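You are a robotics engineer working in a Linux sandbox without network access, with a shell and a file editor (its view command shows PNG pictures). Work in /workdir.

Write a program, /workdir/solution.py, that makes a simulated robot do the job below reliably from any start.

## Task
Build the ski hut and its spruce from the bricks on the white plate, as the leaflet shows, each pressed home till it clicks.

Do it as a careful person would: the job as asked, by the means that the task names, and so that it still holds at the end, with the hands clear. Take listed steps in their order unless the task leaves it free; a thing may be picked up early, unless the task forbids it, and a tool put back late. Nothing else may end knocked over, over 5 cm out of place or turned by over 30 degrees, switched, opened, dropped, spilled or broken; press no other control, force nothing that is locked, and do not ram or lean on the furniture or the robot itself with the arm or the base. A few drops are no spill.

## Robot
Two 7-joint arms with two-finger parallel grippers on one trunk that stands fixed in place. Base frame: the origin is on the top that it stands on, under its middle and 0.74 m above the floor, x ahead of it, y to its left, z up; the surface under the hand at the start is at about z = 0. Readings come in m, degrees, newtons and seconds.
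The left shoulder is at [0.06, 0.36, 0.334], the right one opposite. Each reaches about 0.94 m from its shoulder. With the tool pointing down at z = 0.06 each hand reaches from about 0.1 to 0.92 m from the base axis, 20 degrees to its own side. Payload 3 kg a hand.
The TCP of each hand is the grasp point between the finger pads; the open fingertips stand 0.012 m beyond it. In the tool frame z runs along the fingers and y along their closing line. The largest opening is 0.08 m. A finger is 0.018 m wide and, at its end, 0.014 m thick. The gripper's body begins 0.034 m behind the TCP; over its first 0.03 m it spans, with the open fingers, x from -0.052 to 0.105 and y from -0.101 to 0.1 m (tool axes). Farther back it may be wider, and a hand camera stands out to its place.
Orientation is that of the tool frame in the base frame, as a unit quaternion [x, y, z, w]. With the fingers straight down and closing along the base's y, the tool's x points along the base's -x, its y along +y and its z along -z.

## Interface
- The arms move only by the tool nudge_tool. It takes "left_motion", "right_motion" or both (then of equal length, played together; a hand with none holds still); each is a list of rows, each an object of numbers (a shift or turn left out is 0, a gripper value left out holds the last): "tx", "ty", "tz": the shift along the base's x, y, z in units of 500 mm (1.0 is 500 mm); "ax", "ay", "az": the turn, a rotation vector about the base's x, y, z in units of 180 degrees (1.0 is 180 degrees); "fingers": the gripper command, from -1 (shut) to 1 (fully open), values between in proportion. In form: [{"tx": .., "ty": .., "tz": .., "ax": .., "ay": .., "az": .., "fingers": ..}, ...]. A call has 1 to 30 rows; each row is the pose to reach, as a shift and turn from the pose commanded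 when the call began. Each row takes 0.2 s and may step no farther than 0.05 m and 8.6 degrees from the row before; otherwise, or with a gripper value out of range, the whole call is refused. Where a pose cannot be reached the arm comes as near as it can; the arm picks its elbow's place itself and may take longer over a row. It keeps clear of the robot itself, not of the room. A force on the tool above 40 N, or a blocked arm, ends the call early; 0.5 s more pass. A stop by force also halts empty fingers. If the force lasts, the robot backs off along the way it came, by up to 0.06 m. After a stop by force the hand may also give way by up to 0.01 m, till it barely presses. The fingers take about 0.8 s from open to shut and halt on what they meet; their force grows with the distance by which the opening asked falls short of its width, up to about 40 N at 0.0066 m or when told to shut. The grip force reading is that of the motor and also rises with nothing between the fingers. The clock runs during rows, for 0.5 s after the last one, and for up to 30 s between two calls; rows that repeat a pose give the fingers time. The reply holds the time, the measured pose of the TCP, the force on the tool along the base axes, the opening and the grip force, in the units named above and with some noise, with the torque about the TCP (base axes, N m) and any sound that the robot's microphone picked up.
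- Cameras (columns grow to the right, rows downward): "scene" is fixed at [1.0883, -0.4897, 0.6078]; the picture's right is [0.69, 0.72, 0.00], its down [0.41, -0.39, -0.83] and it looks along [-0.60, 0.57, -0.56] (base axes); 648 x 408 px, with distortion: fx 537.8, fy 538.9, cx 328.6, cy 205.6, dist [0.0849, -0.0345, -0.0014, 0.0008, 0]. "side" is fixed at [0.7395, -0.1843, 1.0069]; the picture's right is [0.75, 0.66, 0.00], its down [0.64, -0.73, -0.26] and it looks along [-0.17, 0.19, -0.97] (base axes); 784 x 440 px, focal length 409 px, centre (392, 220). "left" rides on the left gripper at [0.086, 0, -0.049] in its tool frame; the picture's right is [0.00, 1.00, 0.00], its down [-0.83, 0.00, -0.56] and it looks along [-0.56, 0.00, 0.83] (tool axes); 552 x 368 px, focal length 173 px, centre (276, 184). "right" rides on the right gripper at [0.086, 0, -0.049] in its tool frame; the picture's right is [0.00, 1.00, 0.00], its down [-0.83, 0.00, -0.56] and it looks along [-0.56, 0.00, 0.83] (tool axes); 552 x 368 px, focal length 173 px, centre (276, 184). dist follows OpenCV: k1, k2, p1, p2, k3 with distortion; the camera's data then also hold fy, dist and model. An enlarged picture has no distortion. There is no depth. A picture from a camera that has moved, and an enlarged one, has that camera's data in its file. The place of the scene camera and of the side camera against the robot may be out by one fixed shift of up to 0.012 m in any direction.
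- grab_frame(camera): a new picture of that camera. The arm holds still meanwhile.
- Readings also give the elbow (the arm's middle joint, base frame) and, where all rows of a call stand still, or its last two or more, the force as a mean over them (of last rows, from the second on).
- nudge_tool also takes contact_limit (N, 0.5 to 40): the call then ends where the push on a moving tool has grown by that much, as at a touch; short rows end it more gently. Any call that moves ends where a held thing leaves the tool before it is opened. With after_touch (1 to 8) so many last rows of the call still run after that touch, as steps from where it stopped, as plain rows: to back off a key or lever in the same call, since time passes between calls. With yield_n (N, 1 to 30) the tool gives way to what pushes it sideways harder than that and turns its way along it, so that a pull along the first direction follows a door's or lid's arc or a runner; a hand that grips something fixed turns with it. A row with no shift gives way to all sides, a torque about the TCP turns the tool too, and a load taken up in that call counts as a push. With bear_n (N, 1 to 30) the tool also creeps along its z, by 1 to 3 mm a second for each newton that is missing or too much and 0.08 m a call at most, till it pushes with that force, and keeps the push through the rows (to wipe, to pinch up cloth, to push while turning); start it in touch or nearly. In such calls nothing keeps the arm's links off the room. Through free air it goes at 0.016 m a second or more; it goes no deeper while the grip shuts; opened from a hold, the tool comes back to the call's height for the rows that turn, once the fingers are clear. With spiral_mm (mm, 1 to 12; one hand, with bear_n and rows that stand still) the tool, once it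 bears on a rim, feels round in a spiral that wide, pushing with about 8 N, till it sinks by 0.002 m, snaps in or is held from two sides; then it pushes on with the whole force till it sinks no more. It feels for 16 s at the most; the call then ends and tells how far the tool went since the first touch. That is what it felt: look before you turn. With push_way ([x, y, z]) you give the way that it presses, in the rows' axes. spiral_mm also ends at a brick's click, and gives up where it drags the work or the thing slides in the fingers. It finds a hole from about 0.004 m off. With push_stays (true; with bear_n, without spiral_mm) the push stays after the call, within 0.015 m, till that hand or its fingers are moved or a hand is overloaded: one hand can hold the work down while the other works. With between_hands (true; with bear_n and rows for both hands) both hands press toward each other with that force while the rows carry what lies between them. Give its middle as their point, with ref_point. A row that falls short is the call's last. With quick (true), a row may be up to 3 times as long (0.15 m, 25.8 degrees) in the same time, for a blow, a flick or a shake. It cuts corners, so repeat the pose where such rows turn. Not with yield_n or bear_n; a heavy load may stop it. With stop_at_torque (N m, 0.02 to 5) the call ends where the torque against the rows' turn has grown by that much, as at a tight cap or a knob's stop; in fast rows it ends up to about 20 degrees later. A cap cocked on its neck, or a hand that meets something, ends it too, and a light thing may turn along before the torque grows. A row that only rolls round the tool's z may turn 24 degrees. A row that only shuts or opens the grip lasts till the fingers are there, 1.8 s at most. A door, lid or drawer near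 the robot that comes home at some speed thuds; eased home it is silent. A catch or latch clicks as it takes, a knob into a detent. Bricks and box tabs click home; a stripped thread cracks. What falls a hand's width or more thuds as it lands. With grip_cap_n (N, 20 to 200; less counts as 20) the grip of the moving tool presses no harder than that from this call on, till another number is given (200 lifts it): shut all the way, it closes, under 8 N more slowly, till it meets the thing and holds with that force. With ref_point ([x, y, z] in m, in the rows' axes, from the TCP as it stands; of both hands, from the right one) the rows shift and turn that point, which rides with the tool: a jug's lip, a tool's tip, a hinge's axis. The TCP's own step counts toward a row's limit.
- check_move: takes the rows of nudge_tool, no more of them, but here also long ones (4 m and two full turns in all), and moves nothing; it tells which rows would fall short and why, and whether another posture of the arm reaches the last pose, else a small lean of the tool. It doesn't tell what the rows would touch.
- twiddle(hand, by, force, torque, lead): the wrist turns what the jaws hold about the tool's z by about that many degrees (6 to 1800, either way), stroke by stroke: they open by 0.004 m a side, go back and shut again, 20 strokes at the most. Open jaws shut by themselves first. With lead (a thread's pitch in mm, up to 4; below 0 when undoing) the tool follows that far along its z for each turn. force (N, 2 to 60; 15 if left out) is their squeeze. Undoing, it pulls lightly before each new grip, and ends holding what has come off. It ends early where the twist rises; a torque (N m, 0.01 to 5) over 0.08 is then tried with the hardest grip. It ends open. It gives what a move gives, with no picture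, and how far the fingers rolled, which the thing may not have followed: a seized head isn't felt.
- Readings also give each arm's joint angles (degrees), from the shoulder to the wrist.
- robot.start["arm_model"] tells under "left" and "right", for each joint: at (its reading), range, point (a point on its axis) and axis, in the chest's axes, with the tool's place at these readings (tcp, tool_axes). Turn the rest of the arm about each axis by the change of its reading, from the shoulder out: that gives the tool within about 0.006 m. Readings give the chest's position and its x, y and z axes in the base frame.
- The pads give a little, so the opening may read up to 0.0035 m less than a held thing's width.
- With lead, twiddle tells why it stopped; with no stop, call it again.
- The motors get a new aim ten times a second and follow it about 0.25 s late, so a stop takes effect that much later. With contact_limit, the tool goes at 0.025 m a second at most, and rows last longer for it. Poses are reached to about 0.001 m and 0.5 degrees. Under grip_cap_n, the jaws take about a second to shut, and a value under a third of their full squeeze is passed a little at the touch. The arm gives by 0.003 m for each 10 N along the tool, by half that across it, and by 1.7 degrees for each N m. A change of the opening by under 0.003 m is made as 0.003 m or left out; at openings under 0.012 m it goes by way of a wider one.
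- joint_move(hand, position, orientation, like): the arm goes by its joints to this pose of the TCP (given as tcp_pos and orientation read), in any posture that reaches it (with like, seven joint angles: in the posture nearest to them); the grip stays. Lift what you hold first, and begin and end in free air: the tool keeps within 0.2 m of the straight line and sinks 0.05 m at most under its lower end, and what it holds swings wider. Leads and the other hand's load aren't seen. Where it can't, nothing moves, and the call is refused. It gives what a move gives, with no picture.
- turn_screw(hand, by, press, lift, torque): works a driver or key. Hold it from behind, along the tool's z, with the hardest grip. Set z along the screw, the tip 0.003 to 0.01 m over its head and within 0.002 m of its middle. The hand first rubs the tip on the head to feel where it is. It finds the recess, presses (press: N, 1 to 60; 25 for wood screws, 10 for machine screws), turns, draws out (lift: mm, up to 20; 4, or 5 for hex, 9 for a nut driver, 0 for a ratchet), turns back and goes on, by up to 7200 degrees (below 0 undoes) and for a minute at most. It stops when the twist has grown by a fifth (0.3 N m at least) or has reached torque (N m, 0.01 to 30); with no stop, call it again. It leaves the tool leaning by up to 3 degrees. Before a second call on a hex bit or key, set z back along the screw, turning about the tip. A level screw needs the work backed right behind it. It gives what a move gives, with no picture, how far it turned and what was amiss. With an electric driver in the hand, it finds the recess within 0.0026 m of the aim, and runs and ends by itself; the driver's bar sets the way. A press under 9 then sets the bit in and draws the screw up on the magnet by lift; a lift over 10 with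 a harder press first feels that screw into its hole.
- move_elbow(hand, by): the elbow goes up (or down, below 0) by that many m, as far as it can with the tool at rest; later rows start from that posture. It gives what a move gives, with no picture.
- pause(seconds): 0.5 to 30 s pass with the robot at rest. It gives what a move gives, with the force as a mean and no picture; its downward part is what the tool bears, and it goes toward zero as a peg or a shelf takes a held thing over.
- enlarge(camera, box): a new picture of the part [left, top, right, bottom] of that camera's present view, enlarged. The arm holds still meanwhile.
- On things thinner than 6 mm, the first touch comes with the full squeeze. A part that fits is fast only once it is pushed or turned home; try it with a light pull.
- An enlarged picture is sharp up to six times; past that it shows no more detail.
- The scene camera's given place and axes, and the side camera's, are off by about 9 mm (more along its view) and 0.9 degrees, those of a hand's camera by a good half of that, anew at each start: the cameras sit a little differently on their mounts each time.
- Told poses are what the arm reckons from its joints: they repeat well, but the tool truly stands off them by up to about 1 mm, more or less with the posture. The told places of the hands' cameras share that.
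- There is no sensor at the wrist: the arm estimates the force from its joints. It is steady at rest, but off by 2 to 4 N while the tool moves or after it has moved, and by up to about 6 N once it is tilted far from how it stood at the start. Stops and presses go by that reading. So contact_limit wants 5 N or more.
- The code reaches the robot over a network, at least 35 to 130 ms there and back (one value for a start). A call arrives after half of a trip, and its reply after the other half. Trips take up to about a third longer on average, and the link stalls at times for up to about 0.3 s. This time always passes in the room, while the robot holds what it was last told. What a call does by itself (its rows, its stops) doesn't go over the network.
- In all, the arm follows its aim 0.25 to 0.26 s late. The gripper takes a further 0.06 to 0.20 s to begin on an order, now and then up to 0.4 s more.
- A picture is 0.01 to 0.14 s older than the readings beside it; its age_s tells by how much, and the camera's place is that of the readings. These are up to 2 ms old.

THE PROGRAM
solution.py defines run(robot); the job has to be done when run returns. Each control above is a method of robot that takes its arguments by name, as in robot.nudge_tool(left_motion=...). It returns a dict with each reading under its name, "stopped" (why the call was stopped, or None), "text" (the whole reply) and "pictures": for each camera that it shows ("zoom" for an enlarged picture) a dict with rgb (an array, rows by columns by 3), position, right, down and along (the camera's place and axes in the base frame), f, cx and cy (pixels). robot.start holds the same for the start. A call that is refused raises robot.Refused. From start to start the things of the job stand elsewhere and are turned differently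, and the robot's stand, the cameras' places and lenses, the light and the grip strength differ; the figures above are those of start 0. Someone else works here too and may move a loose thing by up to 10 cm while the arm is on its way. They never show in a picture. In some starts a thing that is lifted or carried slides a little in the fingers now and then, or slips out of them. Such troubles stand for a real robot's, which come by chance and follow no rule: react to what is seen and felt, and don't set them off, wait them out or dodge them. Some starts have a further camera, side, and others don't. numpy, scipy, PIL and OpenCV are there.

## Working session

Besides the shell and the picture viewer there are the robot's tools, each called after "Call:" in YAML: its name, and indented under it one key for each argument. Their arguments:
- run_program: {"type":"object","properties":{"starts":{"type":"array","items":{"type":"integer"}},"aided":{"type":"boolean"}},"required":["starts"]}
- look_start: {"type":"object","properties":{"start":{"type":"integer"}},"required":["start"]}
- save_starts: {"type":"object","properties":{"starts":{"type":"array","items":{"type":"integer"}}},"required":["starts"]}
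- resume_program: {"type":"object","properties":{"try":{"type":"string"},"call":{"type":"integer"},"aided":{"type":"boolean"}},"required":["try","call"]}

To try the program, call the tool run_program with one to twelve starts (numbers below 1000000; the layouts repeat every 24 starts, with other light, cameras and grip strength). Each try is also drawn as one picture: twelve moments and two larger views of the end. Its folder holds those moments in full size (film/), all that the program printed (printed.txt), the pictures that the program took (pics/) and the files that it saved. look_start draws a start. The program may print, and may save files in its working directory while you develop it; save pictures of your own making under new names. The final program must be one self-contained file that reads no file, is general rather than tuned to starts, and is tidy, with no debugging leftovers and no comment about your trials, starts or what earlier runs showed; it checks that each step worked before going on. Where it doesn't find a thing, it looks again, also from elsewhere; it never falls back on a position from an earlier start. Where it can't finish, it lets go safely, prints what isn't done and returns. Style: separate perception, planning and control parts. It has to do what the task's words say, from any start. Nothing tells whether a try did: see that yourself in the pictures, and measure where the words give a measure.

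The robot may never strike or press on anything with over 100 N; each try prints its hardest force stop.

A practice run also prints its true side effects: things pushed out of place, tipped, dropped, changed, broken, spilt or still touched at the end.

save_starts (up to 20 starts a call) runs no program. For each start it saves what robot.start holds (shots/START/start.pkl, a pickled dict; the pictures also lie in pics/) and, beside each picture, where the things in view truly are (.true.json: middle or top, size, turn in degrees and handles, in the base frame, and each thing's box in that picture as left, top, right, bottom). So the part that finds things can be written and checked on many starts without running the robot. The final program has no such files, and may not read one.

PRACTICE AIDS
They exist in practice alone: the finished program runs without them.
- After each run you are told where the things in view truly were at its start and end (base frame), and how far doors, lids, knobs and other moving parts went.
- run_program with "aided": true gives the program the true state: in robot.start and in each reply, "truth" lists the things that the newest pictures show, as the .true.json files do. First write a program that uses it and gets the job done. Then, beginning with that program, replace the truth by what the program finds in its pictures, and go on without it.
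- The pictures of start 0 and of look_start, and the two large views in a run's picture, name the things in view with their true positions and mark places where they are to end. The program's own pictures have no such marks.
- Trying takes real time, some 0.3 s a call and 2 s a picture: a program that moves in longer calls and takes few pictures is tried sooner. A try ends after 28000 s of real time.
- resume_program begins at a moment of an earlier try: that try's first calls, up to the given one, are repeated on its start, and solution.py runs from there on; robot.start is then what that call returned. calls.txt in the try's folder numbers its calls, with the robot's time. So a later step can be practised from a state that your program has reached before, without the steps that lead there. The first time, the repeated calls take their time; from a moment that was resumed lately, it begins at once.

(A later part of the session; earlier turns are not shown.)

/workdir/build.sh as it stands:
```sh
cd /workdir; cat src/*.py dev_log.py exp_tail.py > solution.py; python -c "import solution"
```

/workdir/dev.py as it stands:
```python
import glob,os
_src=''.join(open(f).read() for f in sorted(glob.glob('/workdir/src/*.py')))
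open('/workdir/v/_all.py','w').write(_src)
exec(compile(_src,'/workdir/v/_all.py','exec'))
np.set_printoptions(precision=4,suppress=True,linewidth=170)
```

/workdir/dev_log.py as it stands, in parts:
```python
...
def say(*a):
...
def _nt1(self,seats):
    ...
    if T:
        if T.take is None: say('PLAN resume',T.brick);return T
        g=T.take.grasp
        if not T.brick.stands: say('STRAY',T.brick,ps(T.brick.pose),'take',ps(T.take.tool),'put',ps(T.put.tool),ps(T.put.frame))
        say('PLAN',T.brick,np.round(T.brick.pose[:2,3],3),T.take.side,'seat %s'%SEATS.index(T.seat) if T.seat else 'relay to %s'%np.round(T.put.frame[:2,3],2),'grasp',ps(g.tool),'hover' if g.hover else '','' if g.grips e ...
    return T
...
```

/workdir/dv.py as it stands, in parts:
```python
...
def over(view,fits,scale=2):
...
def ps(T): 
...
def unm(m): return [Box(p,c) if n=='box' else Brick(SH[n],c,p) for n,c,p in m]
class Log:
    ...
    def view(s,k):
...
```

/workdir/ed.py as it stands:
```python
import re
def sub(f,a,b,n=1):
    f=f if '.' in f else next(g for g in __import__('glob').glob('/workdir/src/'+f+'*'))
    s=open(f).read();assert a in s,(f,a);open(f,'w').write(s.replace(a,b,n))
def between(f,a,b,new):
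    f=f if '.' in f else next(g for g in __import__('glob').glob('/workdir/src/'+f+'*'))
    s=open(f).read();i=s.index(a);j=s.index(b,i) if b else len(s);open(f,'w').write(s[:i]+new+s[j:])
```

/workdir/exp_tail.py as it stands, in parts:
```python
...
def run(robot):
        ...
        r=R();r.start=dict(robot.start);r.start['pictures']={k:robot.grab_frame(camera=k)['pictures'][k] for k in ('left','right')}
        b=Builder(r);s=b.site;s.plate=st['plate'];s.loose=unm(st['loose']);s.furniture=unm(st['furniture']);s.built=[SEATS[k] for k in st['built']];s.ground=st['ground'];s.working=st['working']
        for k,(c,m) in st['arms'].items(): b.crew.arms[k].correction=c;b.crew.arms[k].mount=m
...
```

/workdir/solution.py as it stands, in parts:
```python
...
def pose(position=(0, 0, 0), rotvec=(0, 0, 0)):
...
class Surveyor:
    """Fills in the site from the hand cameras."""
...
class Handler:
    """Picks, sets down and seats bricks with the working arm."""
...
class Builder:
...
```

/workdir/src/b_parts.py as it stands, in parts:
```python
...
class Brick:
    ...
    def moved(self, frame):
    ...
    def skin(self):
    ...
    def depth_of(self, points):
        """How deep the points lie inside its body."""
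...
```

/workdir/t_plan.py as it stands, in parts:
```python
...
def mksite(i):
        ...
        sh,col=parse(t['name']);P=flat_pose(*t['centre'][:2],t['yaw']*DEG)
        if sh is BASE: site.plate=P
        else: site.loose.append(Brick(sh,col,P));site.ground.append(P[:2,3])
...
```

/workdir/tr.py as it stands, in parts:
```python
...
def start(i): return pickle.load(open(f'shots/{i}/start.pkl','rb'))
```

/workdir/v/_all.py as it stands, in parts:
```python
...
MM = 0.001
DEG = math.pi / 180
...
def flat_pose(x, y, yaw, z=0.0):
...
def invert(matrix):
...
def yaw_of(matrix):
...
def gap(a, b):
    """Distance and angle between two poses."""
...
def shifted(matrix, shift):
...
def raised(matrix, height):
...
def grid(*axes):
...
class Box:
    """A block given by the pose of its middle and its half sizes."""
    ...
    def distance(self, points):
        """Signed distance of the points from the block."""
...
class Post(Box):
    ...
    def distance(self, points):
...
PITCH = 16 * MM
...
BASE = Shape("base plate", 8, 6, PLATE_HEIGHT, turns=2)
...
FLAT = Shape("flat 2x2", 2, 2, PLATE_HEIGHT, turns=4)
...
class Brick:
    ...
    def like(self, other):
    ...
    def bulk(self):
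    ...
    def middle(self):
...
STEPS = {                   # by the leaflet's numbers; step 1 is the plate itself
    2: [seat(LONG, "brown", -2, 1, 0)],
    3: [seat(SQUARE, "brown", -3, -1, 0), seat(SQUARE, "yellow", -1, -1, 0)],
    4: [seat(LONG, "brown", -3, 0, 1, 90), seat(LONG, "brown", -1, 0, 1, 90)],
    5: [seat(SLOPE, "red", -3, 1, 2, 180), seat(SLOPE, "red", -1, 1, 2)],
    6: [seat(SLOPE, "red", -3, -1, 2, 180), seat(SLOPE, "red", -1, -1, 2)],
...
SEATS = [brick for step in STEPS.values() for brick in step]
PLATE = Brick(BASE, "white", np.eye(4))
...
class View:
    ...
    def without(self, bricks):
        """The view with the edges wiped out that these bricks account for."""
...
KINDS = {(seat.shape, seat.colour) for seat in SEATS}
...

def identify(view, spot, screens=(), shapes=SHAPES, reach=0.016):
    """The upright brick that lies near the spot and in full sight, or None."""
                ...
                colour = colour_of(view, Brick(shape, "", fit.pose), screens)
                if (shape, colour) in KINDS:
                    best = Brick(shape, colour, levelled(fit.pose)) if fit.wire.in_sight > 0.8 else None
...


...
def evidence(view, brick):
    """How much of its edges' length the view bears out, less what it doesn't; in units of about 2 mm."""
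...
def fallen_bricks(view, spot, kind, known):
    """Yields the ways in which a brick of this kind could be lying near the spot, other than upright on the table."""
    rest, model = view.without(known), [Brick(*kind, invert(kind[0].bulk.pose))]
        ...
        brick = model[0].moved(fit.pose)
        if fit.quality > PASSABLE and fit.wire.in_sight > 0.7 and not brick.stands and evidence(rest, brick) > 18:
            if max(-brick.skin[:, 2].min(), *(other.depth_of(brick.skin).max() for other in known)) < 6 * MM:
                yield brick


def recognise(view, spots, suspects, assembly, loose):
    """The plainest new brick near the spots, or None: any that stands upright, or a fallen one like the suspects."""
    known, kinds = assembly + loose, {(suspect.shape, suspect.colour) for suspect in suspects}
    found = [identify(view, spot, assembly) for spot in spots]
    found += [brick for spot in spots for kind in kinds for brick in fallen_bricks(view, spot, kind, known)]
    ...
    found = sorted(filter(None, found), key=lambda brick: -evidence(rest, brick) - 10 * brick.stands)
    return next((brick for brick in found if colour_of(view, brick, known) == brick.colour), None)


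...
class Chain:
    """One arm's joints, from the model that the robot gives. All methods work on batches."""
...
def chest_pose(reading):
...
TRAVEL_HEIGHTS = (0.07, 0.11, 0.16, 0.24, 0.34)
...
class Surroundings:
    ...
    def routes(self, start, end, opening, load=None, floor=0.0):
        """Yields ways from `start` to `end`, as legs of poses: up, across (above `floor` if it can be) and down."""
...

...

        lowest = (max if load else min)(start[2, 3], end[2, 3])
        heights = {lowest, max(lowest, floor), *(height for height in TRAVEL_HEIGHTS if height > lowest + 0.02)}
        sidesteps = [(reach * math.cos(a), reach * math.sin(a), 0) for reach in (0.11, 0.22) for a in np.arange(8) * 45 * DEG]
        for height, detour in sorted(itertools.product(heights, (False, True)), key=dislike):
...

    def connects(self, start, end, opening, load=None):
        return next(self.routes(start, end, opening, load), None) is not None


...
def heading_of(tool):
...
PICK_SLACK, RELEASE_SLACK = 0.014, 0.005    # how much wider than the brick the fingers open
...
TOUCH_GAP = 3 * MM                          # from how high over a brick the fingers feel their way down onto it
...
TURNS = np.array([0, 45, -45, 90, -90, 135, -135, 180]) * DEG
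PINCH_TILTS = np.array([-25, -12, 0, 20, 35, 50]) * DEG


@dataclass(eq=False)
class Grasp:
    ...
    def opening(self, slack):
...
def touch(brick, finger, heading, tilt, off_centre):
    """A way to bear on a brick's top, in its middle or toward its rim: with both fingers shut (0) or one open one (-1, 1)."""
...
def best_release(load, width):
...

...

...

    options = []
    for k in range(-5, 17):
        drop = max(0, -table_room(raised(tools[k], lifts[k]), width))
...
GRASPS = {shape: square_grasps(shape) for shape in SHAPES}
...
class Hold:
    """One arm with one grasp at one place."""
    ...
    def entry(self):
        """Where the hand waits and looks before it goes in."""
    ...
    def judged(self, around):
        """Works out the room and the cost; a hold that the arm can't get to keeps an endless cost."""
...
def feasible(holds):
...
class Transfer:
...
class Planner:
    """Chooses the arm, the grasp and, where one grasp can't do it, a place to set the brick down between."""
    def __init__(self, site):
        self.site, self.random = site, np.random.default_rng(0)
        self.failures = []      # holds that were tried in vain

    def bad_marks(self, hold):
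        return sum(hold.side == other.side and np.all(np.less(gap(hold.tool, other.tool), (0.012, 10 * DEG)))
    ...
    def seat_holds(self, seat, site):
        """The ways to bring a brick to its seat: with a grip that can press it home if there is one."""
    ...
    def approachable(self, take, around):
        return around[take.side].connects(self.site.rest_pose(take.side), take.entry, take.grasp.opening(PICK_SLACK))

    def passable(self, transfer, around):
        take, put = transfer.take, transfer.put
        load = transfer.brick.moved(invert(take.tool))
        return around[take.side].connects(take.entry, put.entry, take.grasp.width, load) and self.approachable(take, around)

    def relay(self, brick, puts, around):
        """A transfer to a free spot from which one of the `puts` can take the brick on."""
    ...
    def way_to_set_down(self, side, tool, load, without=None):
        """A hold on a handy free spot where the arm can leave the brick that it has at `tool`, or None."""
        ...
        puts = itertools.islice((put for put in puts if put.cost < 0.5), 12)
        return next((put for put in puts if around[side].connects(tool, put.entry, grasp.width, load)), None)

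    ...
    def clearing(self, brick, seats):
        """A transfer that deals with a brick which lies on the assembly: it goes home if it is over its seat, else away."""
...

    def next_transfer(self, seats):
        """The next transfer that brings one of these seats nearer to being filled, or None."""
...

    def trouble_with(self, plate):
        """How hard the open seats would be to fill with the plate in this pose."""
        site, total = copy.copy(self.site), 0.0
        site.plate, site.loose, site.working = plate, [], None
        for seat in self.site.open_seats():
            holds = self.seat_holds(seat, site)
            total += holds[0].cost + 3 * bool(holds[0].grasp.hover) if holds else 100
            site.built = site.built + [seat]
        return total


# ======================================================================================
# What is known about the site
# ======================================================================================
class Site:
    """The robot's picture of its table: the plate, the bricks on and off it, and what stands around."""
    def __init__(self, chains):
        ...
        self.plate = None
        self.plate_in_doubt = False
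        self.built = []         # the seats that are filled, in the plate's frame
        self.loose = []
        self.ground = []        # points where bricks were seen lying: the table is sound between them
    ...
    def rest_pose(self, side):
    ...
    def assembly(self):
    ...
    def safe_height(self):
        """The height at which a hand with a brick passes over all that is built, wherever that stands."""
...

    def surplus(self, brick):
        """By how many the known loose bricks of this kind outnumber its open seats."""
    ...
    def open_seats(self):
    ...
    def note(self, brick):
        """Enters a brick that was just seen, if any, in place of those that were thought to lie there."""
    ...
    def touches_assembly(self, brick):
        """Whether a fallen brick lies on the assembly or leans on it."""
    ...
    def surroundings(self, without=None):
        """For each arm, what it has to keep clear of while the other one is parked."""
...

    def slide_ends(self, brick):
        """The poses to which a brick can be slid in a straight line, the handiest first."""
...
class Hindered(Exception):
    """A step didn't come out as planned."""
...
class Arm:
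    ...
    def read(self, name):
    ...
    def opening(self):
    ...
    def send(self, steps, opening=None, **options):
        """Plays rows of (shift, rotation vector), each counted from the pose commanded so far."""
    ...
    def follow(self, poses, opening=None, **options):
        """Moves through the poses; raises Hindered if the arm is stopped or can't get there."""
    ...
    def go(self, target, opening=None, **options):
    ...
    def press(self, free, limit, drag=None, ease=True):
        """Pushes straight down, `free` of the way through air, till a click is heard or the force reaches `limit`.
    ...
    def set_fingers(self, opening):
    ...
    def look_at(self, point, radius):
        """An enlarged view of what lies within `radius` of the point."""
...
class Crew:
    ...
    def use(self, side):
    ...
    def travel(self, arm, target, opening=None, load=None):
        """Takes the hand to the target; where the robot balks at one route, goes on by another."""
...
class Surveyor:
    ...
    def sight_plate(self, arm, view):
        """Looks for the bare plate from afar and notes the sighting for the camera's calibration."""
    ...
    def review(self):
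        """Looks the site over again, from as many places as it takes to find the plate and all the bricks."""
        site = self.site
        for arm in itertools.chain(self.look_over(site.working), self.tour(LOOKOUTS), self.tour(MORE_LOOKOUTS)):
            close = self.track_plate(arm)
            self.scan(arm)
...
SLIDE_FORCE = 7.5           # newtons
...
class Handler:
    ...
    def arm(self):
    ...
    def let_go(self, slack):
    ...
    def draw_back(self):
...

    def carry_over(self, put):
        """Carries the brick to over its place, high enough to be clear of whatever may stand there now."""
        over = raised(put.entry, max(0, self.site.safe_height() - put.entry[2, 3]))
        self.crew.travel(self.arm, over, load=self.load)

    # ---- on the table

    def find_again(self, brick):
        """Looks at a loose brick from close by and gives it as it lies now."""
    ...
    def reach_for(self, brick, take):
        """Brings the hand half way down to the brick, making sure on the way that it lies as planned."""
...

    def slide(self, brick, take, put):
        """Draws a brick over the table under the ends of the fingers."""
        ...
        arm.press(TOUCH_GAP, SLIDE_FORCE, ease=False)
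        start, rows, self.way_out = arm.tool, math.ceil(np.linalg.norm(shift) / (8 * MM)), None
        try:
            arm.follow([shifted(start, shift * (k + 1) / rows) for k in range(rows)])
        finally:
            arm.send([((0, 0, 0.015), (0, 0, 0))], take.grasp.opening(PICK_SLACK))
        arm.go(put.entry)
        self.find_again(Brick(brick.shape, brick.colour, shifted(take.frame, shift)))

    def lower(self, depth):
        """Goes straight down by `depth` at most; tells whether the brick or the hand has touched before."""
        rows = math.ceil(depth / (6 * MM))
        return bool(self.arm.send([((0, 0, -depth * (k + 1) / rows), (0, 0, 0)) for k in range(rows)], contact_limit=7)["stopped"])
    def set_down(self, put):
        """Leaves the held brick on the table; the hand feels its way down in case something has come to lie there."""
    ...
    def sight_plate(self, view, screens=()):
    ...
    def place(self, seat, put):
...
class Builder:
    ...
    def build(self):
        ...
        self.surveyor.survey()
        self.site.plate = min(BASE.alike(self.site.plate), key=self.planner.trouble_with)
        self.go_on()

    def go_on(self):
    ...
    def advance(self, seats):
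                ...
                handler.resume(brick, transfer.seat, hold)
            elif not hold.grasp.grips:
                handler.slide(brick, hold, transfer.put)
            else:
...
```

```bash
cd /workdir; cat >> dv.py <<'E'
def state_site(run,k):
    L=Log(run);st=L.d['states'][k];i=int(run.split('start')[-1])%24;s=tr.start(i)
    site=Site({h:Chain(s['arm_model'][h],chest_pose(s)) for h in ('left','right')})
    site.plate=st['plate'];site.loose=unm(st['loose']);site.furniture=unm(st['furniture']);site.built=[SEATS[k] for k in st['built']];site.ground=st['ground'];site.working=st['working']
    return site
def state_at(run,t):
    N=open(sorted(glob.glob(f'/workdir/runs/{run}*'))[0]+'/notes.txt').read().split('\n')
    return [int(l.split('STATE')[1].split()[0]) for l in N if 'STATE' in l and float(l.split()[0])<=t+0.05][-1]
def todo(site): return next([s for s in seats if s not in site.built] for seats in STEPS.values() if any(s not in site.built for s in seats))
E
cat > t_dbg.py <<'E'
from dv import *
for run,t in (('024_start30',1076.7),('024_start30',688.5),('024_start29',591.9),('024_start31',1069.5)):
    site=state_site(run,state_at(run,t));pl=Planner(site);seats=todo(site);print(run,t)
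    for seat in seats:
        puts=pl.seat_holds(seat,site);print(' seat',SEATS.index(seat),[(p.side[0],round(p.cost,1),round(heading_of(p.tool)/DEG)) for p in puts[:5]],len(puts))
    for b in site.loose:
        if b.like(seats[0]):
            ar=site.surroundings(b);H=[Hold(s,g,b.pose).judged(ar) for s in ar for g in GRASPS[b.shape] if not g.hover]
            print('  brick',ps(b.pose),'takes',[(h.side[0],round(h.room*1e3),pl.approachable(h,ar)) for h in feasible(H)],'others',[round(h.room*1e3) for h in H if h.cost==math.inf and h.room>-math.inf])
            print('    near',[(str(o),round(1e3*o.bulk.distance(b.skin).min())) for o in site.loose+site.assembly() if o is not b and o.bulk.distance(b.skin).min()<0.03], 'relay',bool(pl.relay(b,puts,ar)))
E
python t_dbg.py
```

```text
024_start30 1076.7
 seat 13 [('r', np.float64(0.6), -176), ('r', np.float64(0.6), 4), ('l', np.float64(0.9), -176), ('l', np.float64(0.9), 4), ('r', np.float64(1.0), 4)] 17
  brick (320.43 466.78 0.00 | 0.00 0.00 -43.37) takes [] others []
    near [] relay False
024_start30 688.5
 seat 8 [('l', np.float64(1.0), -85), ('r', np.float64(1.1), 95)] 2
  brick (513.53 265.89 0.00 | 0.00 0.00 105.70) takes [] others [-17, -12, -16, -12, -9, -8, -18, -10, -18, -17, -16, -18, -18, -18]
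    near [] relay False
024_start29 591.9
 seat 8 [('r', np.float64(0.8), 3), ('r', np.float64(0.8), -177), ('l', np.float64(1.1), 3), ('l', np.float64(1.1), -177)] 4
  brick (551.27 166.97 0.00 | 0.00 0.00 -3.53) takes [] others [-18, -18, -18, -18, -18, -18, -18, -18, -18, -18, -18, -18, -18, -18, -18, -18, -18, -18, -18, -18, -18, -18]
    near [('grey 2x2', 23)] relay False
024_start31 1069.5
 seat 13 [('l', np.float64(0.6), -99), ('r', np.float64(0.9), 81), ('l', np.float64(0.9), 81), ('l', np.float64(1.0), 81), ('l', np.float64(1.1), -99)] 11
  brick (406.15 191.35 0.00 | 0.00 0.00 -5.72) takes [] others [-18, -18, -18, -18, -18, -18, -18, -18, -18, -18, -18, -18, -18, -18, -18, -18, -18, -18, -18, -18, -18]
    near [] relay False
```

```bash
cd /workdir && awk '$1>366 && $1<501' runs/024_start26/notes.txt | grep -v "held\|locate\|off seat" | sed 's/ q \[.*//' | cut -c1-140 | head -60
```

```text
 366.5 v99 SHORT 0 2 [85, 28, 0, 125, 36, 42, -142] right hand would fall short: row 2 (row 2: the arm would meet the robot's body; short by
 366.5 v99 SHORT 0 2 [85, 28, 0, 125, 36, 42, -142] right hand would fall short: row 2 (row 2: the arm would meet the robot's body; short by
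 366.5 v99 HINDERED the right arm can't go on along its way
 375.4 v99 travel right [ 0.62 -0.06  0.38] 25
 375.4 v103 identify [ 0.459 -0.026] None  cpu 0.2
 375.4 v103 identify [ 0.519 -0.034] None  cpu 0.3
 375.4 v103 identify [ 0.474 -0.031] None  cpu 0.2
 375.4 v103 identify [ 0.565 -0.037] grey 2x2 (552.30 -25.25 0.00 | 0.00 0.00 -5.72) cpu 0.2
 375.4 v103 recognise [[0.459, -0.026, 0.021], [0.519, -0.034, 0.021], [0.474, -0.031, 0.021], [0.565, -0.037, 0.021]] grey 2x2 (552.30 -25.
 393.2 v103 travel right [ 0.25 -0.1   0.38] 90
 393.2 v107 identify [ 0.667 -0.07 ] grey 2x2 (664.94 -71.52 0.00 | 0.00 0.00 72.40) cpu 0.3
 393.2 v108 identify [ 0.55  -0.428] None  cpu 0.3
 393.2 v109 identify [ 0.4   -0.425] None  cpu 0.3
 393.2 v110 identify [0.087 0.132] None  cpu 0.3
 393.2 v111 identify [ 0.312 -0.425] None  cpu 0.3
 393.2 v112 identify [ 0.527 -0.425] None  cpu 0.3
 393.2 v113 identify [ 0.375 -0.425] None  cpu 0.3
 393.2 v114 identify [ 0.422 -0.428] None  cpu 0.3
 393.2 v115 identify [ 0.287 -0.425] None  cpu 0.3
 393.2 v116 identify [ 0.35  -0.425] None  cpu 0.3
 393.2 v118 identify [ 0.667 -0.07 ] grey 2x2 (664.97 -71.46 0.00 | 0.00 0.00 72.38) cpu 0.3
 393.2 v118 recognise [[0.667, -0.07, 0.01]] None  cpu 4.2
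 393.2 v119 identify [ 0.547 -0.427] None  cpu 0.3
 393.2 v119 recognise [[0.547, -0.427, 0.01]] None  cpu 3.4
 393.2 v120 identify [0.09  0.133] None  cpu 0.3
 393.2 v120 recognise [[0.09, 0.133, 0.01]] None  cpu 4.3
 393.2 v121 identify [ 0.3   -0.425] None  cpu 0.3
 393.2 v121 recognise [[0.3, -0.425, 0.01]] None  cpu 4.0
 393.2 v122 identify [ 0.377 -0.425] None  cpu 0.3
 393.2 v122 recognise [[0.377, -0.425, 0.01]] None  cpu 3.8
 393.2 v123 identify [ 0.525 -0.425] None  cpu 0.3
 393.2 v123 recognise [[0.525, -0.425, 0.01]] None  cpu 3.6
 393.2 v124 identify [ 0.402 -0.425] None  cpu 0.3
 393.2 v124 recognise [[0.402, -0.425, 0.01]] None  cpu 3.7
 393.2 v125 identify [ 0.427 -0.427] None  cpu 0.3
 393.2 v125 recognise [[0.427, -0.427, 0.01]] None  cpu 3.9
 393.2 v126 identify [ 0.352 -0.425] None  cpu 0.3
 393.2 v126 recognise [[0.352, -0.425, 0.01]] None  cpu 4.3
 393.2 v127 identify [ 0.277 -0.422] None  cpu 0.3
 393.2 v127 recognise [[0.277, -0.422, 0.01]] None  cpu 4.1
 393.2 v127 identify [ 0.547 -0.033] None  cpu 0.3
 393.2 v127 identify [ 0.539 -0.019] None  cpu 0.3
 393.2 v127 identify [ 0.556 -0.016] None  cpu 0.3
 393.2 v127 identify [ 0.53  -0.038] None  cpu 0.4
 393.2 v127 recognise [[0.547, -0.033, 0.021], [0.539, -0.019, 0.021], [0.556, -0.016, 0.021], [0.53, -0.038, 0.021]] None  cpu 18.9
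 461.7 v127 travel right [ 0.4  -0.48  0.42] 0
 466.5 v127 travel left [0.62 0.06 0.38] -25
 466.5 v131 identify [ 0.667 -0.072] grey 2x2 (664.69 -71.45 0.00 | 0.00 0.00 72.18) cpu 0.3
 466.5 v132 identify [ 0.985 -0.422] None  cpu 0.3
 466.5 v134 identify [ 0.667 -0.072] grey 2x2 (664.71 -71.44 0.00 | 0.00 0.00 72.15) cpu 0.3
 466.5 v134 recognise [[0.667, -0.072, 0.01]] None  cpu 4.6
 466.5 v135 identify [ 0.985 -0.422] None  cpu 0.4
 466.5 v135 recognise [[0.985, -0.422, 0.01]] None  cpu 4.1
 466.5 v135 identify [ 0.562 -0.023] None  cpu 0.3
 466.5 v135 identify [ 0.545 -0.027] None  cpu 0.3
 466.5 v135 identify [ 0.55  -0.009] None  cpu 0.3
 466.5 v135 identify [ 0.569 -0.006] None  cpu 0.3
 466.5 v135 recognise [[0.562, -0.023, 0.021], [0.545, -0.027, 0.021], [0.55, -0.009, 0.021], [0.569, -0.006, 0.021]] None  cpu 18.7
 500.4 v135 travel left [0.25 0.1  0.38] -90
 500.4 v139 identify [ 0.666 -0.073] grey 2x2 (663.52 -71.15 0.00 | 0.00 0.00 72.19) cpu 0.4
```

```bash
cd /workdir && cp -r src v/src_024 && python - <<'E'
from ed import *
sub('e_','''        lowest = (max if load else min)(start[2, 3], end[2, 3])
        heights = {lowest, max(lowest, floor), *(height for height in TRAVEL_HEIGHTS if height > lowest + 0.02)}
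''','''        lowest = min(start[2, 3], end[2, 3])
        heights = {lowest, max(lowest, floor), *(height for height in TRAVEL_HEIGHTS if height > lowest + 0.02)}
''')
sub('e_','''    def connects(self, start, end, opening, load=None):
        return next(self.routes(start, end, opening, load), None) is not None
''','''    def connects(self, start, end, opening, load=None, floor=0.0):
        return next(self.routes(start, end, opening, load, floor), None) is not None
''')
sub('e_','''    def passable(self, transfer, around):
        take, put = transfer.take, transfer.put
        load = transfer.brick.moved(invert(take.tool))
        return around[take.side].connects(take.entry, put.entry, take.grasp.width, load) and self.approachable(take, around)
''','''    def portable(self, load, tool, put, around):
        return around[put.side].connects(tool, self.site.over(put), put.grasp.width, load, self.site.safe_height())

    def passable(self, transfer, around):
        take = transfer.take
        return self.portable(transfer.brick.moved(invert(take.tool)), take.entry, transfer.put, around) and self.approachable(take, around)
''')
sub('e_','''        return around[take.side].connects(self.site.rest_pose(take.side), take.entry, take.grasp.opening(PICK_SLACK))
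''','''        site = self.site
        return around[take.side].connects(site.rest_pose(take.side), take.entry, take.grasp.opening(PICK_SLACK), floor=site.safe_height())
''')
sub('e_','''around[side].connects(tool, put.entry, grasp.width, load)), None)''','''self.portable(load, tool, put, around)), None)''')
sub('e_','for k in range(-5, 17):','for k in range(-5, 11):')
sub('f_','''    def surplus(self, brick):''','''    def over(self, put):
        """Where the hand waits above a place, clear of whatever may stand there now."""
        return raised(put.entry, max(0, self.safe_height() - put.entry[2, 3]))

    def surplus(self, brick):''')
between('i_','    def carry_over(self, put):','    # ---- on the table','''    def carry_over(self, put):
        self.crew.travel(self.arm, self.site.over(put), load=self.load)

''')
sub('c3','''                if (shape, colour) in KINDS:''','''                if (shape, colour) in KINDS and not sticks_in(Brick(shape, colour, fit.pose), screens):''')
sub('c3','''            if max(-brick.skin[:, 2].min(), *(other.depth_of(brick.skin).max() for other in known)) < 6 * MM:
''','''            if not sticks_in(brick, known):
''')
sub('c3','''def identify(view, spot''','''def sticks_in(brick, others):
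    """Whether a brick can't be where it seems to be, since it would reach into the table or into another one."""
    return max([-brick.skin[:, 2].min(), *(other.depth_of(brick.skin).max() for other in others)]) > 6 * MM


def identify(view, spot''')
E
grep -n "def depth_of" -A14 src/b_parts.py; grep -n "def skin" -B1 -A6 src/b_parts.py;  grep -n "def stands" -B1 -A6 src/b_parts.py; grep -n "self.skin" src/b_parts.py; grep -n "^def refine" -A45 src/c1_view.py
```

```text
168:    def depth_of(self, points):
169-        """How deep the points lie inside its body."""
170-        return (self.shape.offsets - apply(invert(self.pose), points) @ self.shape.normals.T).min(-1)
171-
172-
173-def sideways(shape, offset):
174-    """How far sideways, at most, the offset takes a corner of the brick's foot."""
175-    foot = shape.corners[shape.corners[:, 2] == 0]
176-    return np.linalg.norm((apply(offset, foot) - foot)[:, :2], axis=1).max()
177-
178-
179-def alone(brick):
180-    """A model that holds just this brick, in its own frame."""
181-    return [Brick(brick.shape, brick.colour, np.eye(4))]
182-
159-    @property
160:    def skin(self):
161-        return apply(self.pose, self.shape.skin)
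162-
163-    @property
164-    def stands(self):
165-        """Whether it stands upright on the table."""
166-        return lean_of(self.pose) < 6 * DEG and self.pose[2, 3] < 5 * MM
163-    @property
164:    def stands(self):
165-        """Whether it stands upright on the table."""
166-        return lean_of(self.pose) < 6 * DEG and self.pose[2, 3] < 5 * MM
167-
168-    def depth_of(self, points):
169-        """How deep the points lie inside its body."""
170-        return (self.shape.offsets - apply(invert(self.pose), points) @ self.shape.normals.T).min(-1)
44:        self.skin = np.concatenate([self.crown, *(walls * (1, 1, share) for share in (0, 0.33, 0.67))])
45:        self.centre_of_mass = self.skin.mean(0)
214:def refine(view, model, start, screens=(), freedom=ON_TABLE, reaches=(1.6, 1.2, 0.8, 0.6, 0.45, 0.35), axes=np.eye(3)):
215-    """Moves the model from `start` onto the picture's edges.
216-
217-    `freedom` is the spread that its shifts along and turns about `axes` may have; `reaches` are
218-    the distances in mm within which edges are sought, round by round.
219-    """
220-    frame, moved = start.copy(), np.zeros(6)
221-    scale = view.pixel_size(start[:3, 3])
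222-    for turn, reach in enumerate(reaches):
223-        if turn in (0, 3):
224-            wire = Wire.of(model, frame, view, screens, spacing=max(1.6 * MM, 3 * scale))
225-            if len(wire.points) < 12:
226-                return Fit(frame, wire, np.zeros(len(wire.points)))
227-        reach = max(reach * MM / scale, 1.3)
228-        pixels, normals = wire.draw(frame, view)
229-        offset, credit = nearest_edges(view, pixels, normals, reach)
230-        points = apply(frame, wire.points)
231-        slopes = pixel_slopes(view, points, normals)
232-        slopes = np.hstack([slopes @ axes, np.cross(points - frame[:3, 3], slopes) @ axes])
233-        step = np.zeros(6)
234-        for _ in range(4):
235-            weight = 0.3 * credit / (1 + ((offset - slopes @ step) / (0.45 * reach)) ** 2) ** 2
236-            step = np.linalg.solve(slopes.T @ (slopes * weight[:, None]) + np.diag(freedom ** -2),
237-                                   slopes.T @ (weight * offset) - moved * freedom ** -2)
238-        moved += step
239-        frame[:3, 3] += axes @ step[:3]
240-        frame[:3, :3] = pose(rotvec=axes @ step[3:])[:3, :3] @ frame[:3, :3]
241-    return Fit(frame, wire, support_of(view, wire, frame))
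242-
243-
244-def support_of(view, wire, frame):
245-    tolerance = max(0.45 * MM / view.pixel_size(frame[:3, 3]), 1.2)
246-    offset, credit = nearest_edges(view, *wire.draw(frame, view), tolerance)
247-    return np.minimum(1.6 * credit, 1) * np.exp(-(offset / tolerance) ** 4)
248-
249-
250-class EdgeMaps:
251-    """A view's edges, sorted by direction and spread a little, for trying all shifts within `reach` pixels at once."""
252-    BINS = 12
253-
254-    def __init__(self, view, reach):
255-        self.view, self.reach, maps = view, reach, []
256-        for angle in np.arange(self.BINS) * math.pi / self.BINS:
257-            normal = np.array([math.cos(angle), math.sin(angle)], np.float32)
258-            credit = cv2.GaussianBlur(edge_credit(*edge_strength(view.tensor, normal)), (0, 0), 1.0)
259-            maps.append(np.pad(credit - 0.6 * cv2.blur(credit, (9, 9)), reach))
```

```bash
cd /workdir && python - <<'E'
from ed import *
between('c3','def sticks_in(','def identify(','')
sub('c3',''' and not sticks_in(Brick(shape, colour, fit.pose), screens):''',''' and all(screen.bulk.distance(raised(fit.pose, MM)[:3, 3]) > 0.01 for screen in screens):''')
sub('c3','''            if not sticks_in(brick, known):
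''','''            if max(-brick.skin[:, 2].min(), *(other.depth_of(brick.skin).max() for other in known)) < 6 * MM:
''')
sub('c3',' and not brick.stands and evidence(rest, brick) > 18',' and evidence(rest, brick) > 18')
sub('c3','could be lying near the spot, other than upright on the table.','could be lying near the spot, any way up.')
between('c3','    found = [identify(view, spot, assembly) for spot in spots]','    return next((brick for brick in found','''    upright = list(filter(None, (identify(view, spot, assembly) for spot in spots)))
    fallen = [brick for spot in spots for kind in kinds for brick in fallen_bricks(view, spot, kind, known) if not (upright and brick.stands)]
    rest = view.without(known)
    found = sorted(upright + fallen, key=lambda brick: -evidence(rest, brick) - 10 * brick.stands)
''')
between('i_','        start, rows, self.way_out = arm.tool, math.ceil','    def lower(self','''        start, rows, self.way_out = arm.tool, math.ceil(np.linalg.norm(shift) / (8 * MM)), None
        try:
            arm.follow([shifted(start, shift * (k + 1) / rows) for k in range(rows)])
        finally:
            brick = Brick(brick.shape, brick.colour, shifted(take.frame, (arm.tool - start)[:3, 3] * (1, 1, 0)))
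            self.site.note(brick)
            arm.send([((0, 0, 0.015), (0, 0, 0))], take.grasp.opening(PICK_SLACK))
        arm.go(put.entry)
        self.find_again(brick)

''')
E
cat > t_dbg.py <<'E'
from dv import *
for run,v,t in (('024_start24',99,248.3),('024_start24',105,248.3),('024_start24',111,248.3),('024_start24',121,309.8),('024_start26',103,339.7),('024_start31',112,420.2)):
    k=state_at(run,t);site=state_site(run,k);L=Log(run);V=L.view(v);f=[f for f in L.fits if f['view']==v and 'spot' in f][-1]
    kind=todo(site)[0];loose=[b for b in site.loose if not(b.like(kind) and math.dist(b.middle[:2],f['spot'][:2])<0.03)]
    if v==103: print(identify(V,np.array([0.565,-0.037,0.021]),site.assembly()));continue
    b=recognise(V,[f['spot']],[kind],site.assembly(),loose);print(run,v,b,b and ps(b.pose),b and b.stands,b and evidence(V,b))
E
python t_dbg.py; awk '$1>420 && $1<433' runs/024_start31/notes.txt | sed 's/ q \[.*//' | cut -c1-200
```

```text
024_start24 99 brown 2x4 (633.98 98.58 2.88 | -3.66 -4.02 -133.60) True 141.09065346815441
024_start24 105 brown 2x4 (633.69 98.37 3.13 | -3.88 -4.04 -133.61) True 137.30742626006864
024_start24 111 brown 2x4 (634.32 99.48 2.93 | 3.74 3.74 46.51) True 74.75258621469374
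024_start24 121 brown 2x4 (633.71 98.82 3.17 | 3.58 4.24 46.48) True 93.66011099736336
 420.2 v109 identify [ 0.426 -0.125] None  cpu 0.3
 420.2 v109 recognise [[0.426, -0.125, 0.019]] red slope (436.35 -124.43 13.41 | -179.79 40.17 19.73) lean 140 e 76 cpu 3.2
 420.2 v109 STATE 10 call 485
 420.2 v109 PLAN red slope [0.826 0.183] left seat 6 grasp (-6.00 0.00 21.21 | 180.00 12.00 180.00)   room 25 2 cpu 0.2
 430.7 v109 travel left [0.819 0.172 0.081] 57
 430.7 v111 identify [0.826 0.183] red slope (823.79 184.07 0.00 | 0.00 0.00 57.57) cpu 0.4
 432.1 v112 HINDERED the red slope has been movedTraceback (most recent call last):
  File "/workdir/t_dbg.py", line 3, in <module>
    k=state_at(run,t);site=state_site(run,k);L=Log(run);V=L.view(v);f=[f for f in L.fits if f['view']==v and 'spot' in f][-1]
                                                                      ~~~~~~~~~~~~~~~~~~~~~~~~~~~~~~~~~~~~~~~~~~~~~~~~~~~^^^^
IndexError: list index out of range
```

```bash
cd /workdir && python - <<'E'
from ed import *
between('j_','        if handler.load:\n            put = self.planner.way_to_set_down','    def wind_up','''        put = handler.load and self.planner.way_to_set_down(arm.side, arm.tool, handler.load)
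        if put:
            self.planner.failures.append(put)
            handler.set_down(put)
        self.leave_load()

    def leave_load(self):
        """The last resort for a brick that is still held: it is lowered onto what is below and let go."""
        handler = self.handler
        if handler.load:
            handler.way_out = handler.arm.tool
            any(handler.lower(0.1) for _ in range(5))
            handler.let_go(PICK_SLACK)
            handler.draw_back()

''')
E
cat > t_marg.py <<'E'
from t_plan import *
import sys
for i in range(int(sys.argv[1]),24,2):
    site=mksite(i);pl=Planner(site);t=time.time();row=[]
    alike=BASE.alike(site.plate);tb=[pl.trouble_with(p) for p in alike];p=alike[int(np.argmin(tb))]
    for d in ((0,.012),(0,.03),(.012,0),(0,-.012)): row.append(round(pl.trouble_with(shifted(p,(*d,0)))))
    print(i,np.round(site.plate[:2,3],2),np.round(tb),row,'%.0f s'%(time.time()-t),flush=True)
E
tail -5 t_plan.py; (OMP_NUM_THREADS=1 timeout 570 python t_marg.py 0 > v/r0.txt 2>&1 & OMP_NUM_THREADS=1 timeout 570 python t_marg.py 1 > v/r1.txt 2>&1; wait); cat v/r0.txt v/r1.txt
```

```text
            if T.seat: site.loose.remove(T.brick);site.built.append(T.seat);todo.remove(T.seat)
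            else: T.brick.pose=T.put.frame
    print(i,np.round(tb).astype(int),' '.join(out),round(time.time()-t0),flush=True)
if __name__=='__main__':
    for a in sys.argv[1:]: sim(int(a))
0 [0.54 0.06] [24. 24.] [24, 24, 24, 24] 17 s
2 [0.51 0.01] [24. 24.] [24, 24, 24, 24] 16 s
4 [ 0.48 -0.05] [24. 24.] [24, 24, 24, 24] 17 s
6 [0.38 0.09] [24. 25.] [24, 24, 24, 24] 16 s
8 [0.52 0.06] [24. 24.] [24, 24, 24, 24] 17 s
10 [0.42 0.09] [25. 24.] [24, 28, 24, 24] 17 s
12 [ 0.44 -0.12] [25. 24.] [24, 24, 24, 24] 17 s
14 [0.49 0.11] [27. 25.] [26, 226, 25, 25] 17 s
16 [0.43 0.15] [24. 27.] [122, 221, 24, 24] 16 s
18 [0.52 0.  ] [24. 24.] [24, 24, 24, 24] 16 s
20 [0.32 0.04] [25. 25.] [25, 25, 25, 25] 16 s
22 [0.56 0.12] [26. 28.] [125, 322, 26, 25] 17 s
1 [0.55 0.02] [24. 24.] [24, 24, 24, 24] 17 s
3 [0.6  0.04] [24. 24.] [24, 24, 24, 24] 15 s
5 [0.44 0.08] [24. 24.] [24, 24, 24, 24] 16 s
7 [0.52 0.12] [24. 24.] [25, 25, 24, 24] 17 s
9 [0.45 0.07] [24. 24.] [24, 24, 24, 24] 18 s
11 [0.49 0.14] [322.  28.] [29, 226, 28, 28] 17 s
13 [ 0.5  -0.06] [24. 24.] [24, 24, 24, 24] 16 s
15 [0.56 0.05] [24. 24.] [24, 24, 24, 24] 17 s
17 [0.42 0.05] [25. 24.] [24, 24, 24, 24] 16 s
19 [0.67 0.04] [24. 24.] [24, 24, 25, 24] 14 s
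21 [0.77 0.13] [28. 26.] [26, 25, 28, 27] 8 s
23 [ 0.6  -0.13] [24. 24.] [24, 24, 24, 24] 16 s
```

```bash
cd /workdir && sed -n 60,131p src/a_head.py | grep -n "class Box" -A40 | head -70; grep -n "^PLATE\|^BASE\|^FLAT\|^SEATS\|^STEPS" src/*.py
```

```text
33:class Box:
34-    """A block given by the pose of its middle and its half sizes."""
35-    pose: np.ndarray
36-    half: np.ndarray
37-
38-    @classmethod
39-    def between(cls, low, high, frame=np.eye(4)):
40-        low, high = np.array(low, float), np.array(high, float)
41-        return cls(frame @ pose((low + high) / 2), (high - low) / 2)
42-
43-    def moved(self, frame):
44-        return Box(frame @ self.pose, self.half)
45-
46-    def distance(self, points):
47-        """Signed distance of the points from the block."""
48-        excess = np.abs((points - self.pose[:3, 3]) @ self.pose[:3, :3]) - self.half
49-        return np.linalg.norm(np.maximum(excess, 0), axis=-1) + np.minimum(excess.max(-1), 0)
50-
51-    def hides(self, eye, points):
52-        """Whether the block lies between the eye and each of the points."""
53-        start = (eye - self.pose[:3, 3]) @ self.pose[:3, :3]
54-        way = (points - eye) @ self.pose[:3, :3]
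55-        way = np.where(np.abs(way) < 1e-12, 1e-12, way)
56-        a, b = (-self.half - start) / way, (self.half - start) / way
57-        enter, leave = np.minimum(a, b).max(-1), np.maximum(a, b).min(-1)
58-        return (enter < leave) & (enter < 1) & (leave > 0)
59-
60-    def corners(self):
61-        return apply(self.pose, grid(*[(-h, h) for h in self.half]))
62-
63-
64-class Post(Box):
65-    """The upright cylinder that fills a block."""
66-
67-    def distance(self, points):
68-        local = points - self.pose[:3, 3]
69-        excess = np.stack([np.hypot(local[..., 0], local[..., 1]), np.abs(local[..., 2])], -1) - self.half[1:]
70-        return np.linalg.norm(np.maximum(excess, 0), axis=-1) + np.minimum(excess.max(-1), 0)
71-
72-
src/b_parts.py:127:BASE = Shape("base plate", 8, 6, PLATE_HEIGHT, turns=2)
src/b_parts.py:132:FLAT = Shape("flat 2x2", 2, 2, PLATE_HEIGHT, turns=4)
src/b_parts.py:189:STEPS = {                   # by the leaflet's numbers; step 1 is the plate itself
src/b_parts.py:201:SEATS = [brick for step in STEPS.values() for brick in step]
src/b_parts.py:202:PLATE = Brick(BASE, "white", np.eye(4))
```

```bash
cd /workdir && python - <<'E'
from ed import *
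between('e_','    def next_transfer(self, seats):','        for seat in seats:\n            puts = self.seat_holds(seat, site)','''    def shunt(self):
        """A transfer that draws the plate a little way, if the hand couldn't get at some seat where it lies now; else None."""
        site, trouble = self.site, self.trouble_with(self.site.plate)
        if trouble < BARRED or self.shunts == MOST_SHUNTS:
            return None
        self.shunts += 1
        moved, ends = copy.copy(site), site.plate_places()
        costs = [self.trouble_with(end) + 300 * max(0, 0.025 - site.crowding(end)) for end in ends]
        moved.plate, before = ends[np.argmin(costs)], site.surroundings()
        shift, after = (moved.plate - site.plate)[:3, 3], moved.surroundings()
        patches = [Brick(FLAT, "white", site.plate @ flat_pose(*place * PITCH, 0)) for place in grid((1, 2, 3, -1, -2, -3), (0, 2, -2))]
        ways = itertools.product(patches + site.assembly()[:0:-1], np.array([0, 25, -25]) * DEG, before, np.arange(0, 360, 30) * DEG)
        for patch, tilt, side, heading in ways if min(costs) < trouble - BARRED / 2 else ():
            take = Hold(side, touch(patch, 0, heading, tilt, 0), patch.pose).judged(before)
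            if take.cost < 0.9 and not self.bad_marks(take):
                put = Hold(side, take.grasp, shifted(patch.pose, shift)).judged(after)
                if put.cost < 0.9 and self.approachable(take, before):
                    return Transfer(PLATE, take, put)
        return None

    def next_transfer(self, seats):
        """The next transfer that brings one of these seats nearer to being filled, or None."""
        site, options, errands = self.site, [], []
        clearings = (self.clearing(brick, seats) for brick in site.loose if site.touches_assembly(brick))
        transfer = next(filter(None, clearings), None) or self.shunt()
        if transfer:
            return transfer
''')
between('e_','    def trouble_with(self, plate):',None,'''    def trouble_with(self, plate):
        """How hard the open seats would be to fill with the plate in this pose, give or take what it may creep meanwhile."""
        site, seats, total = copy.copy(self.site), self.site.open_seats(), 0.0
        site.plate, site.loose, site.working = plate, [], None
        site.furniture = [Box(block.pose, block.half + CREEP * (len(seats) - 1)) for block in site.furniture]
        for seat in seats:
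            holds = self.seat_holds(seat, site)
            total += holds[0].cost + 3 * bool(holds[0].grasp.hover) if holds else BARRED
            site.built = site.built + [seat]
        return total


''')
sub('e_','''        self.failures = []      # holds that were tried in vain
''','''        self.failures = []      # holds that were tried in vain
        self.shunts = 0
''')
sub('e_','''PINCH_TILTS = np.array([-25, -12, 0, 20, 35, 50]) * DEG
''','''PINCH_TILTS = np.array([-25, -12, 0, 20, 35, 50]) * DEG
CREEP = 0.7 * MM                            # how far the plate is apt to shift for each brick that is pressed onto it
BARRED, MOST_SHUNTS = 1000.0, 4             # the cost of a seat that no hand gets at, and how often the plate is moved for that
''')
sub('f_','''        self.plate_in_doubt = False
''','''        self.plate_in_doubt = False
        self.plate_home = None  # where the plate lay at first
''')
sub('f_','''    def slide_ends(self, brick):''','''    def plate_places(self):
        """Poses that the plate may take without being out of place."""
        return [flat_pose(*self.plate_home + reach * np.array([math.cos(angle), math.sin(angle)]), yaw_of(self.plate))
                for reach in (0.016, 0.03) for angle in np.arange(0, 360, 45) * DEG]

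    def crowding(self, plate):
        """How near the plate in this pose would be to a loose brick."""
        return min((PLATE.moved(plate).bulk.distance(brick.skin).min() for brick in self.loose), default=math.inf)

    def slide_ends(self, brick):''')
between('i_','    def slide(self, brick, take, put):','    def lower(self','''    def drag(self, take, put):
        """Bears on a thing with the ends of the fingers and draws it along till a jolt stops them; gives how far they got."""
        arm, shift = self.arm, (put.frame - take.frame)[:3, 3] * (1, 1, 0)
        arm.set_fingers(take.grasp.width)
        arm.go(take.tool, contact_limit=9)
        arm.press(TOUCH_GAP, SLIDE_FORCE, ease=False)
        start, rows = arm.tool, math.ceil(np.linalg.norm(shift) / (6 * MM))
        with contextlib.suppress(Hindered):
            arm.follow([shifted(start, shift * (k + 1) / rows) for k in range(rows)])
        shift = (arm.tool - start)[:3, 3] * (1, 1, 0)
        self.way_out = shifted(take.entry, shift)
        arm.send([((0, 0, 0.015), (0, 0, 0))], take.grasp.opening(PICK_SLACK))
        self.draw_back()
        return shift

    def slide(self, brick, take, put):
        """Draws a brick over the table."""
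        self.reach_for(brick, take)
        brick = self.find_again(Brick(brick.shape, brick.colour, shifted(take.frame, self.drag(take, put))))
        if gap(brick.pose, take.frame)[0] < 0.4 * gap(put.frame, take.frame)[0]:
            raise Hindered(f"the {brick} hasn't come along")

    def shunt(self, take, put):
        """Draws the plate over the table."""
        site, arm = self.site, self.crew.use(take.side)
        self.crew.travel(arm, take.entry, take.grasp.opening(PICK_SLACK))
        self.sight_plate(arm.look_at(site.plate[:3, 3], 0.11))
        self.way_out = take.entry
        site.plate, site.plate_in_doubt = shifted(site.plate, self.drag(take, put)), True
        self.surveyor.review()

''')
sub('j_','''            elif not hold.grasp.grips:
''','''            elif brick is PLATE:
                handler.shunt(hold, transfer.put)
            elif not hold.grasp.grips:
''')
sub('j_','''key=self.planner.trouble_with)
''','''key=self.planner.trouble_with)
        self.site.plate_home = self.site.plate[:2, 3]
''')
sub('dv.py',"site.working=st['working']","site.working=st['working'];site.plate_home=site.plate[:2,3]")
sub('exp_tail.py',"s.working=st['working']","s.working=st['working'];s.plate_home=s.plate[:2,3]")
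sub('t_plan.py',"if sh is BASE: site.plate=P","if sh is BASE: site.plate=P;site.plate_home=P[:2,3]")
sub('dev_log.py',"        g=T.take.grasp\n","        g=T.take.grasp\n        if T.brick is PLATE: say('PLAN shunt',T.take.side,ps(T.take.tool),ps(T.put.tool),'cpu %.1f'%(time.process_time()-t));return T\n")
E
cat > t_marg.py <<'E'
from t_plan import *
import sys
for i,dy,n in eval(sys.argv[1]):
    site=mksite(i);site.plate=shifted(site.plate,(0,dy,0));site.plate_home=site.plate[:2,3];pl=Planner(site);t=time.time()
    alike=BASE.alike(site.plate);tb=[pl.trouble_with(p) for p in alike];site.plate=alike[int(np.argmin(tb))];site.built=SEATS[:n]
    T=pl.shunt()
    print(i,dy,n,np.round(site.plate[:2,3],3),np.round(tb),T and (T.take.side,ps(T.take.tool),np.round((T.put.frame-T.take.frame)[:2,3],3)),'%.0f s'%(time.time()-t),flush=True)
E
(OMP_NUM_THREADS=1 timeout 570 python t_marg.py "[(16,0,0),(22,0,0),(22,.02,0),(11,.02,0),(14,0,0)]" > v/r0.txt 2>&1 & OMP_NUM_THREADS=1 timeout 570 python t_marg.py "[(11,0,0),(16,.02,6),(22,.025,11),(22,.025,13),(14,.03,0)]" > v/r1.txt 2>&1; wait); cat v/r0.txt v/r1.txt
```

```text
16 0 0 [0.428 0.149] [1022.   27.] None 8 s
22 0 0 [0.564 0.116] [1025.   28.] None 9 s
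22 0.02 0 [0.564 0.136] [3022.   28.] None 8 s
11 0.02 0 [0.49  0.161] [3026. 2026.] ('left', '(491.12 145.04 25.50 | -180.00 0.00 -180.00)', array([-0.021, -0.021])) 53 s
14 0 0 [0.488 0.108] [28. 26.] None 9 s
11 0 0 [0.49  0.141] [3026.   29.] None 8 s
16 0.02 6 [0.428 0.169] [2022. 2028.] ('left', '(425.34 135.16 28.18 | 180.00 -25.00 30.00)', array([ 0.  , -0.03])) 34 s
22 0.025 11 [0.564 0.141] [3026. 1027.] None 7 s
22 0.025 13 [0.564 0.141] [3026. 1027.] None 6 s
14 0.03 0 [0.488 0.138] [  28. 3022.] None 9 s
```

```bash
cd /workdir && cat > exp_sab.py <<'E'
SAB={'n':0,'p':0}
_co0=Handler.carry_over
def _co1(self,put):
    s=self.site
    if 'rng' not in SAB: SAB['rng']=np.random.default_rng(int(abs(self.crew.link.robot.start['left_tcp_pos'][0]*1e4+s.plate[0,3]*1e3)))
    rng=SAB['rng'];u=rng.random()
    if SAB['n']<DROPS and u<0.2:
        SAB['n']+=1
        around=s.surroundings()[self.arm.side]
        legs=next(around.routes(self.arm.tool,s.over(put),self.arm.opening,self.load,s.safe_height()),None)
        if legs:
            P=[p for l in legs for p in l];k=int(rng.uniform(0.1,1.0)*len(P))
            self.arm.follow(P[:k+1]);o=self.arm.opening
            self.arm.set_fingers(min(0.08,o+0.01));self.arm.set_fingers(0)
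            say('SABOTAGE',self.load,ps(self.arm.tool))
    return _co0(self,put)
Handler.carry_over=_co1
_adv2=Builder.advance
def _adv3(self,seats):
    s=self.site
    if 'rng' in SAB and SAB['p']<PLATES and SAB['rng'].random()<0.2:
        rng=SAB['rng']
        for _ in range(200):
            a,r=rng.uniform(0,6.28),rng.uniform(0.02,0.1);P=shifted(s.plate,(r*math.cos(a),r*math.sin(a),0))@flat_pose(0,0,rng.uniform(-25,25)*DEG)
            if s.crowding(P)>0.015 and min(b.distance(PLATE.moved(P).skin).min() for b in s.furniture+s.fixtures)>0.06:
                say('SABOTAGE plate',ps(s.plate),'->',ps(P));s.plate=P;SAB['p']+=1;break
    return _adv2(self,seats)
Builder.advance=_adv3
_mr0=Surveyor.map_room
def _mr1(self,views):
    _mr0(self,views);s=self.site
    if NEARER and s.plate is not None and s.plate[1,3]>0.1 and s.plate[0,3]>0.4: s.furniture=[b.moved(pose((0,s.plate[1,3]-NEARER,0))) for b in s.furniture]
Surveyor.map_room=_mr1
DROPS,PLATES,NEARER=2,2,0.172
E
cat src/*.py dev_log.py exp_sab.py exp_tail.py > solution.py && python -c "import solution"
```

```text
(no output)
```

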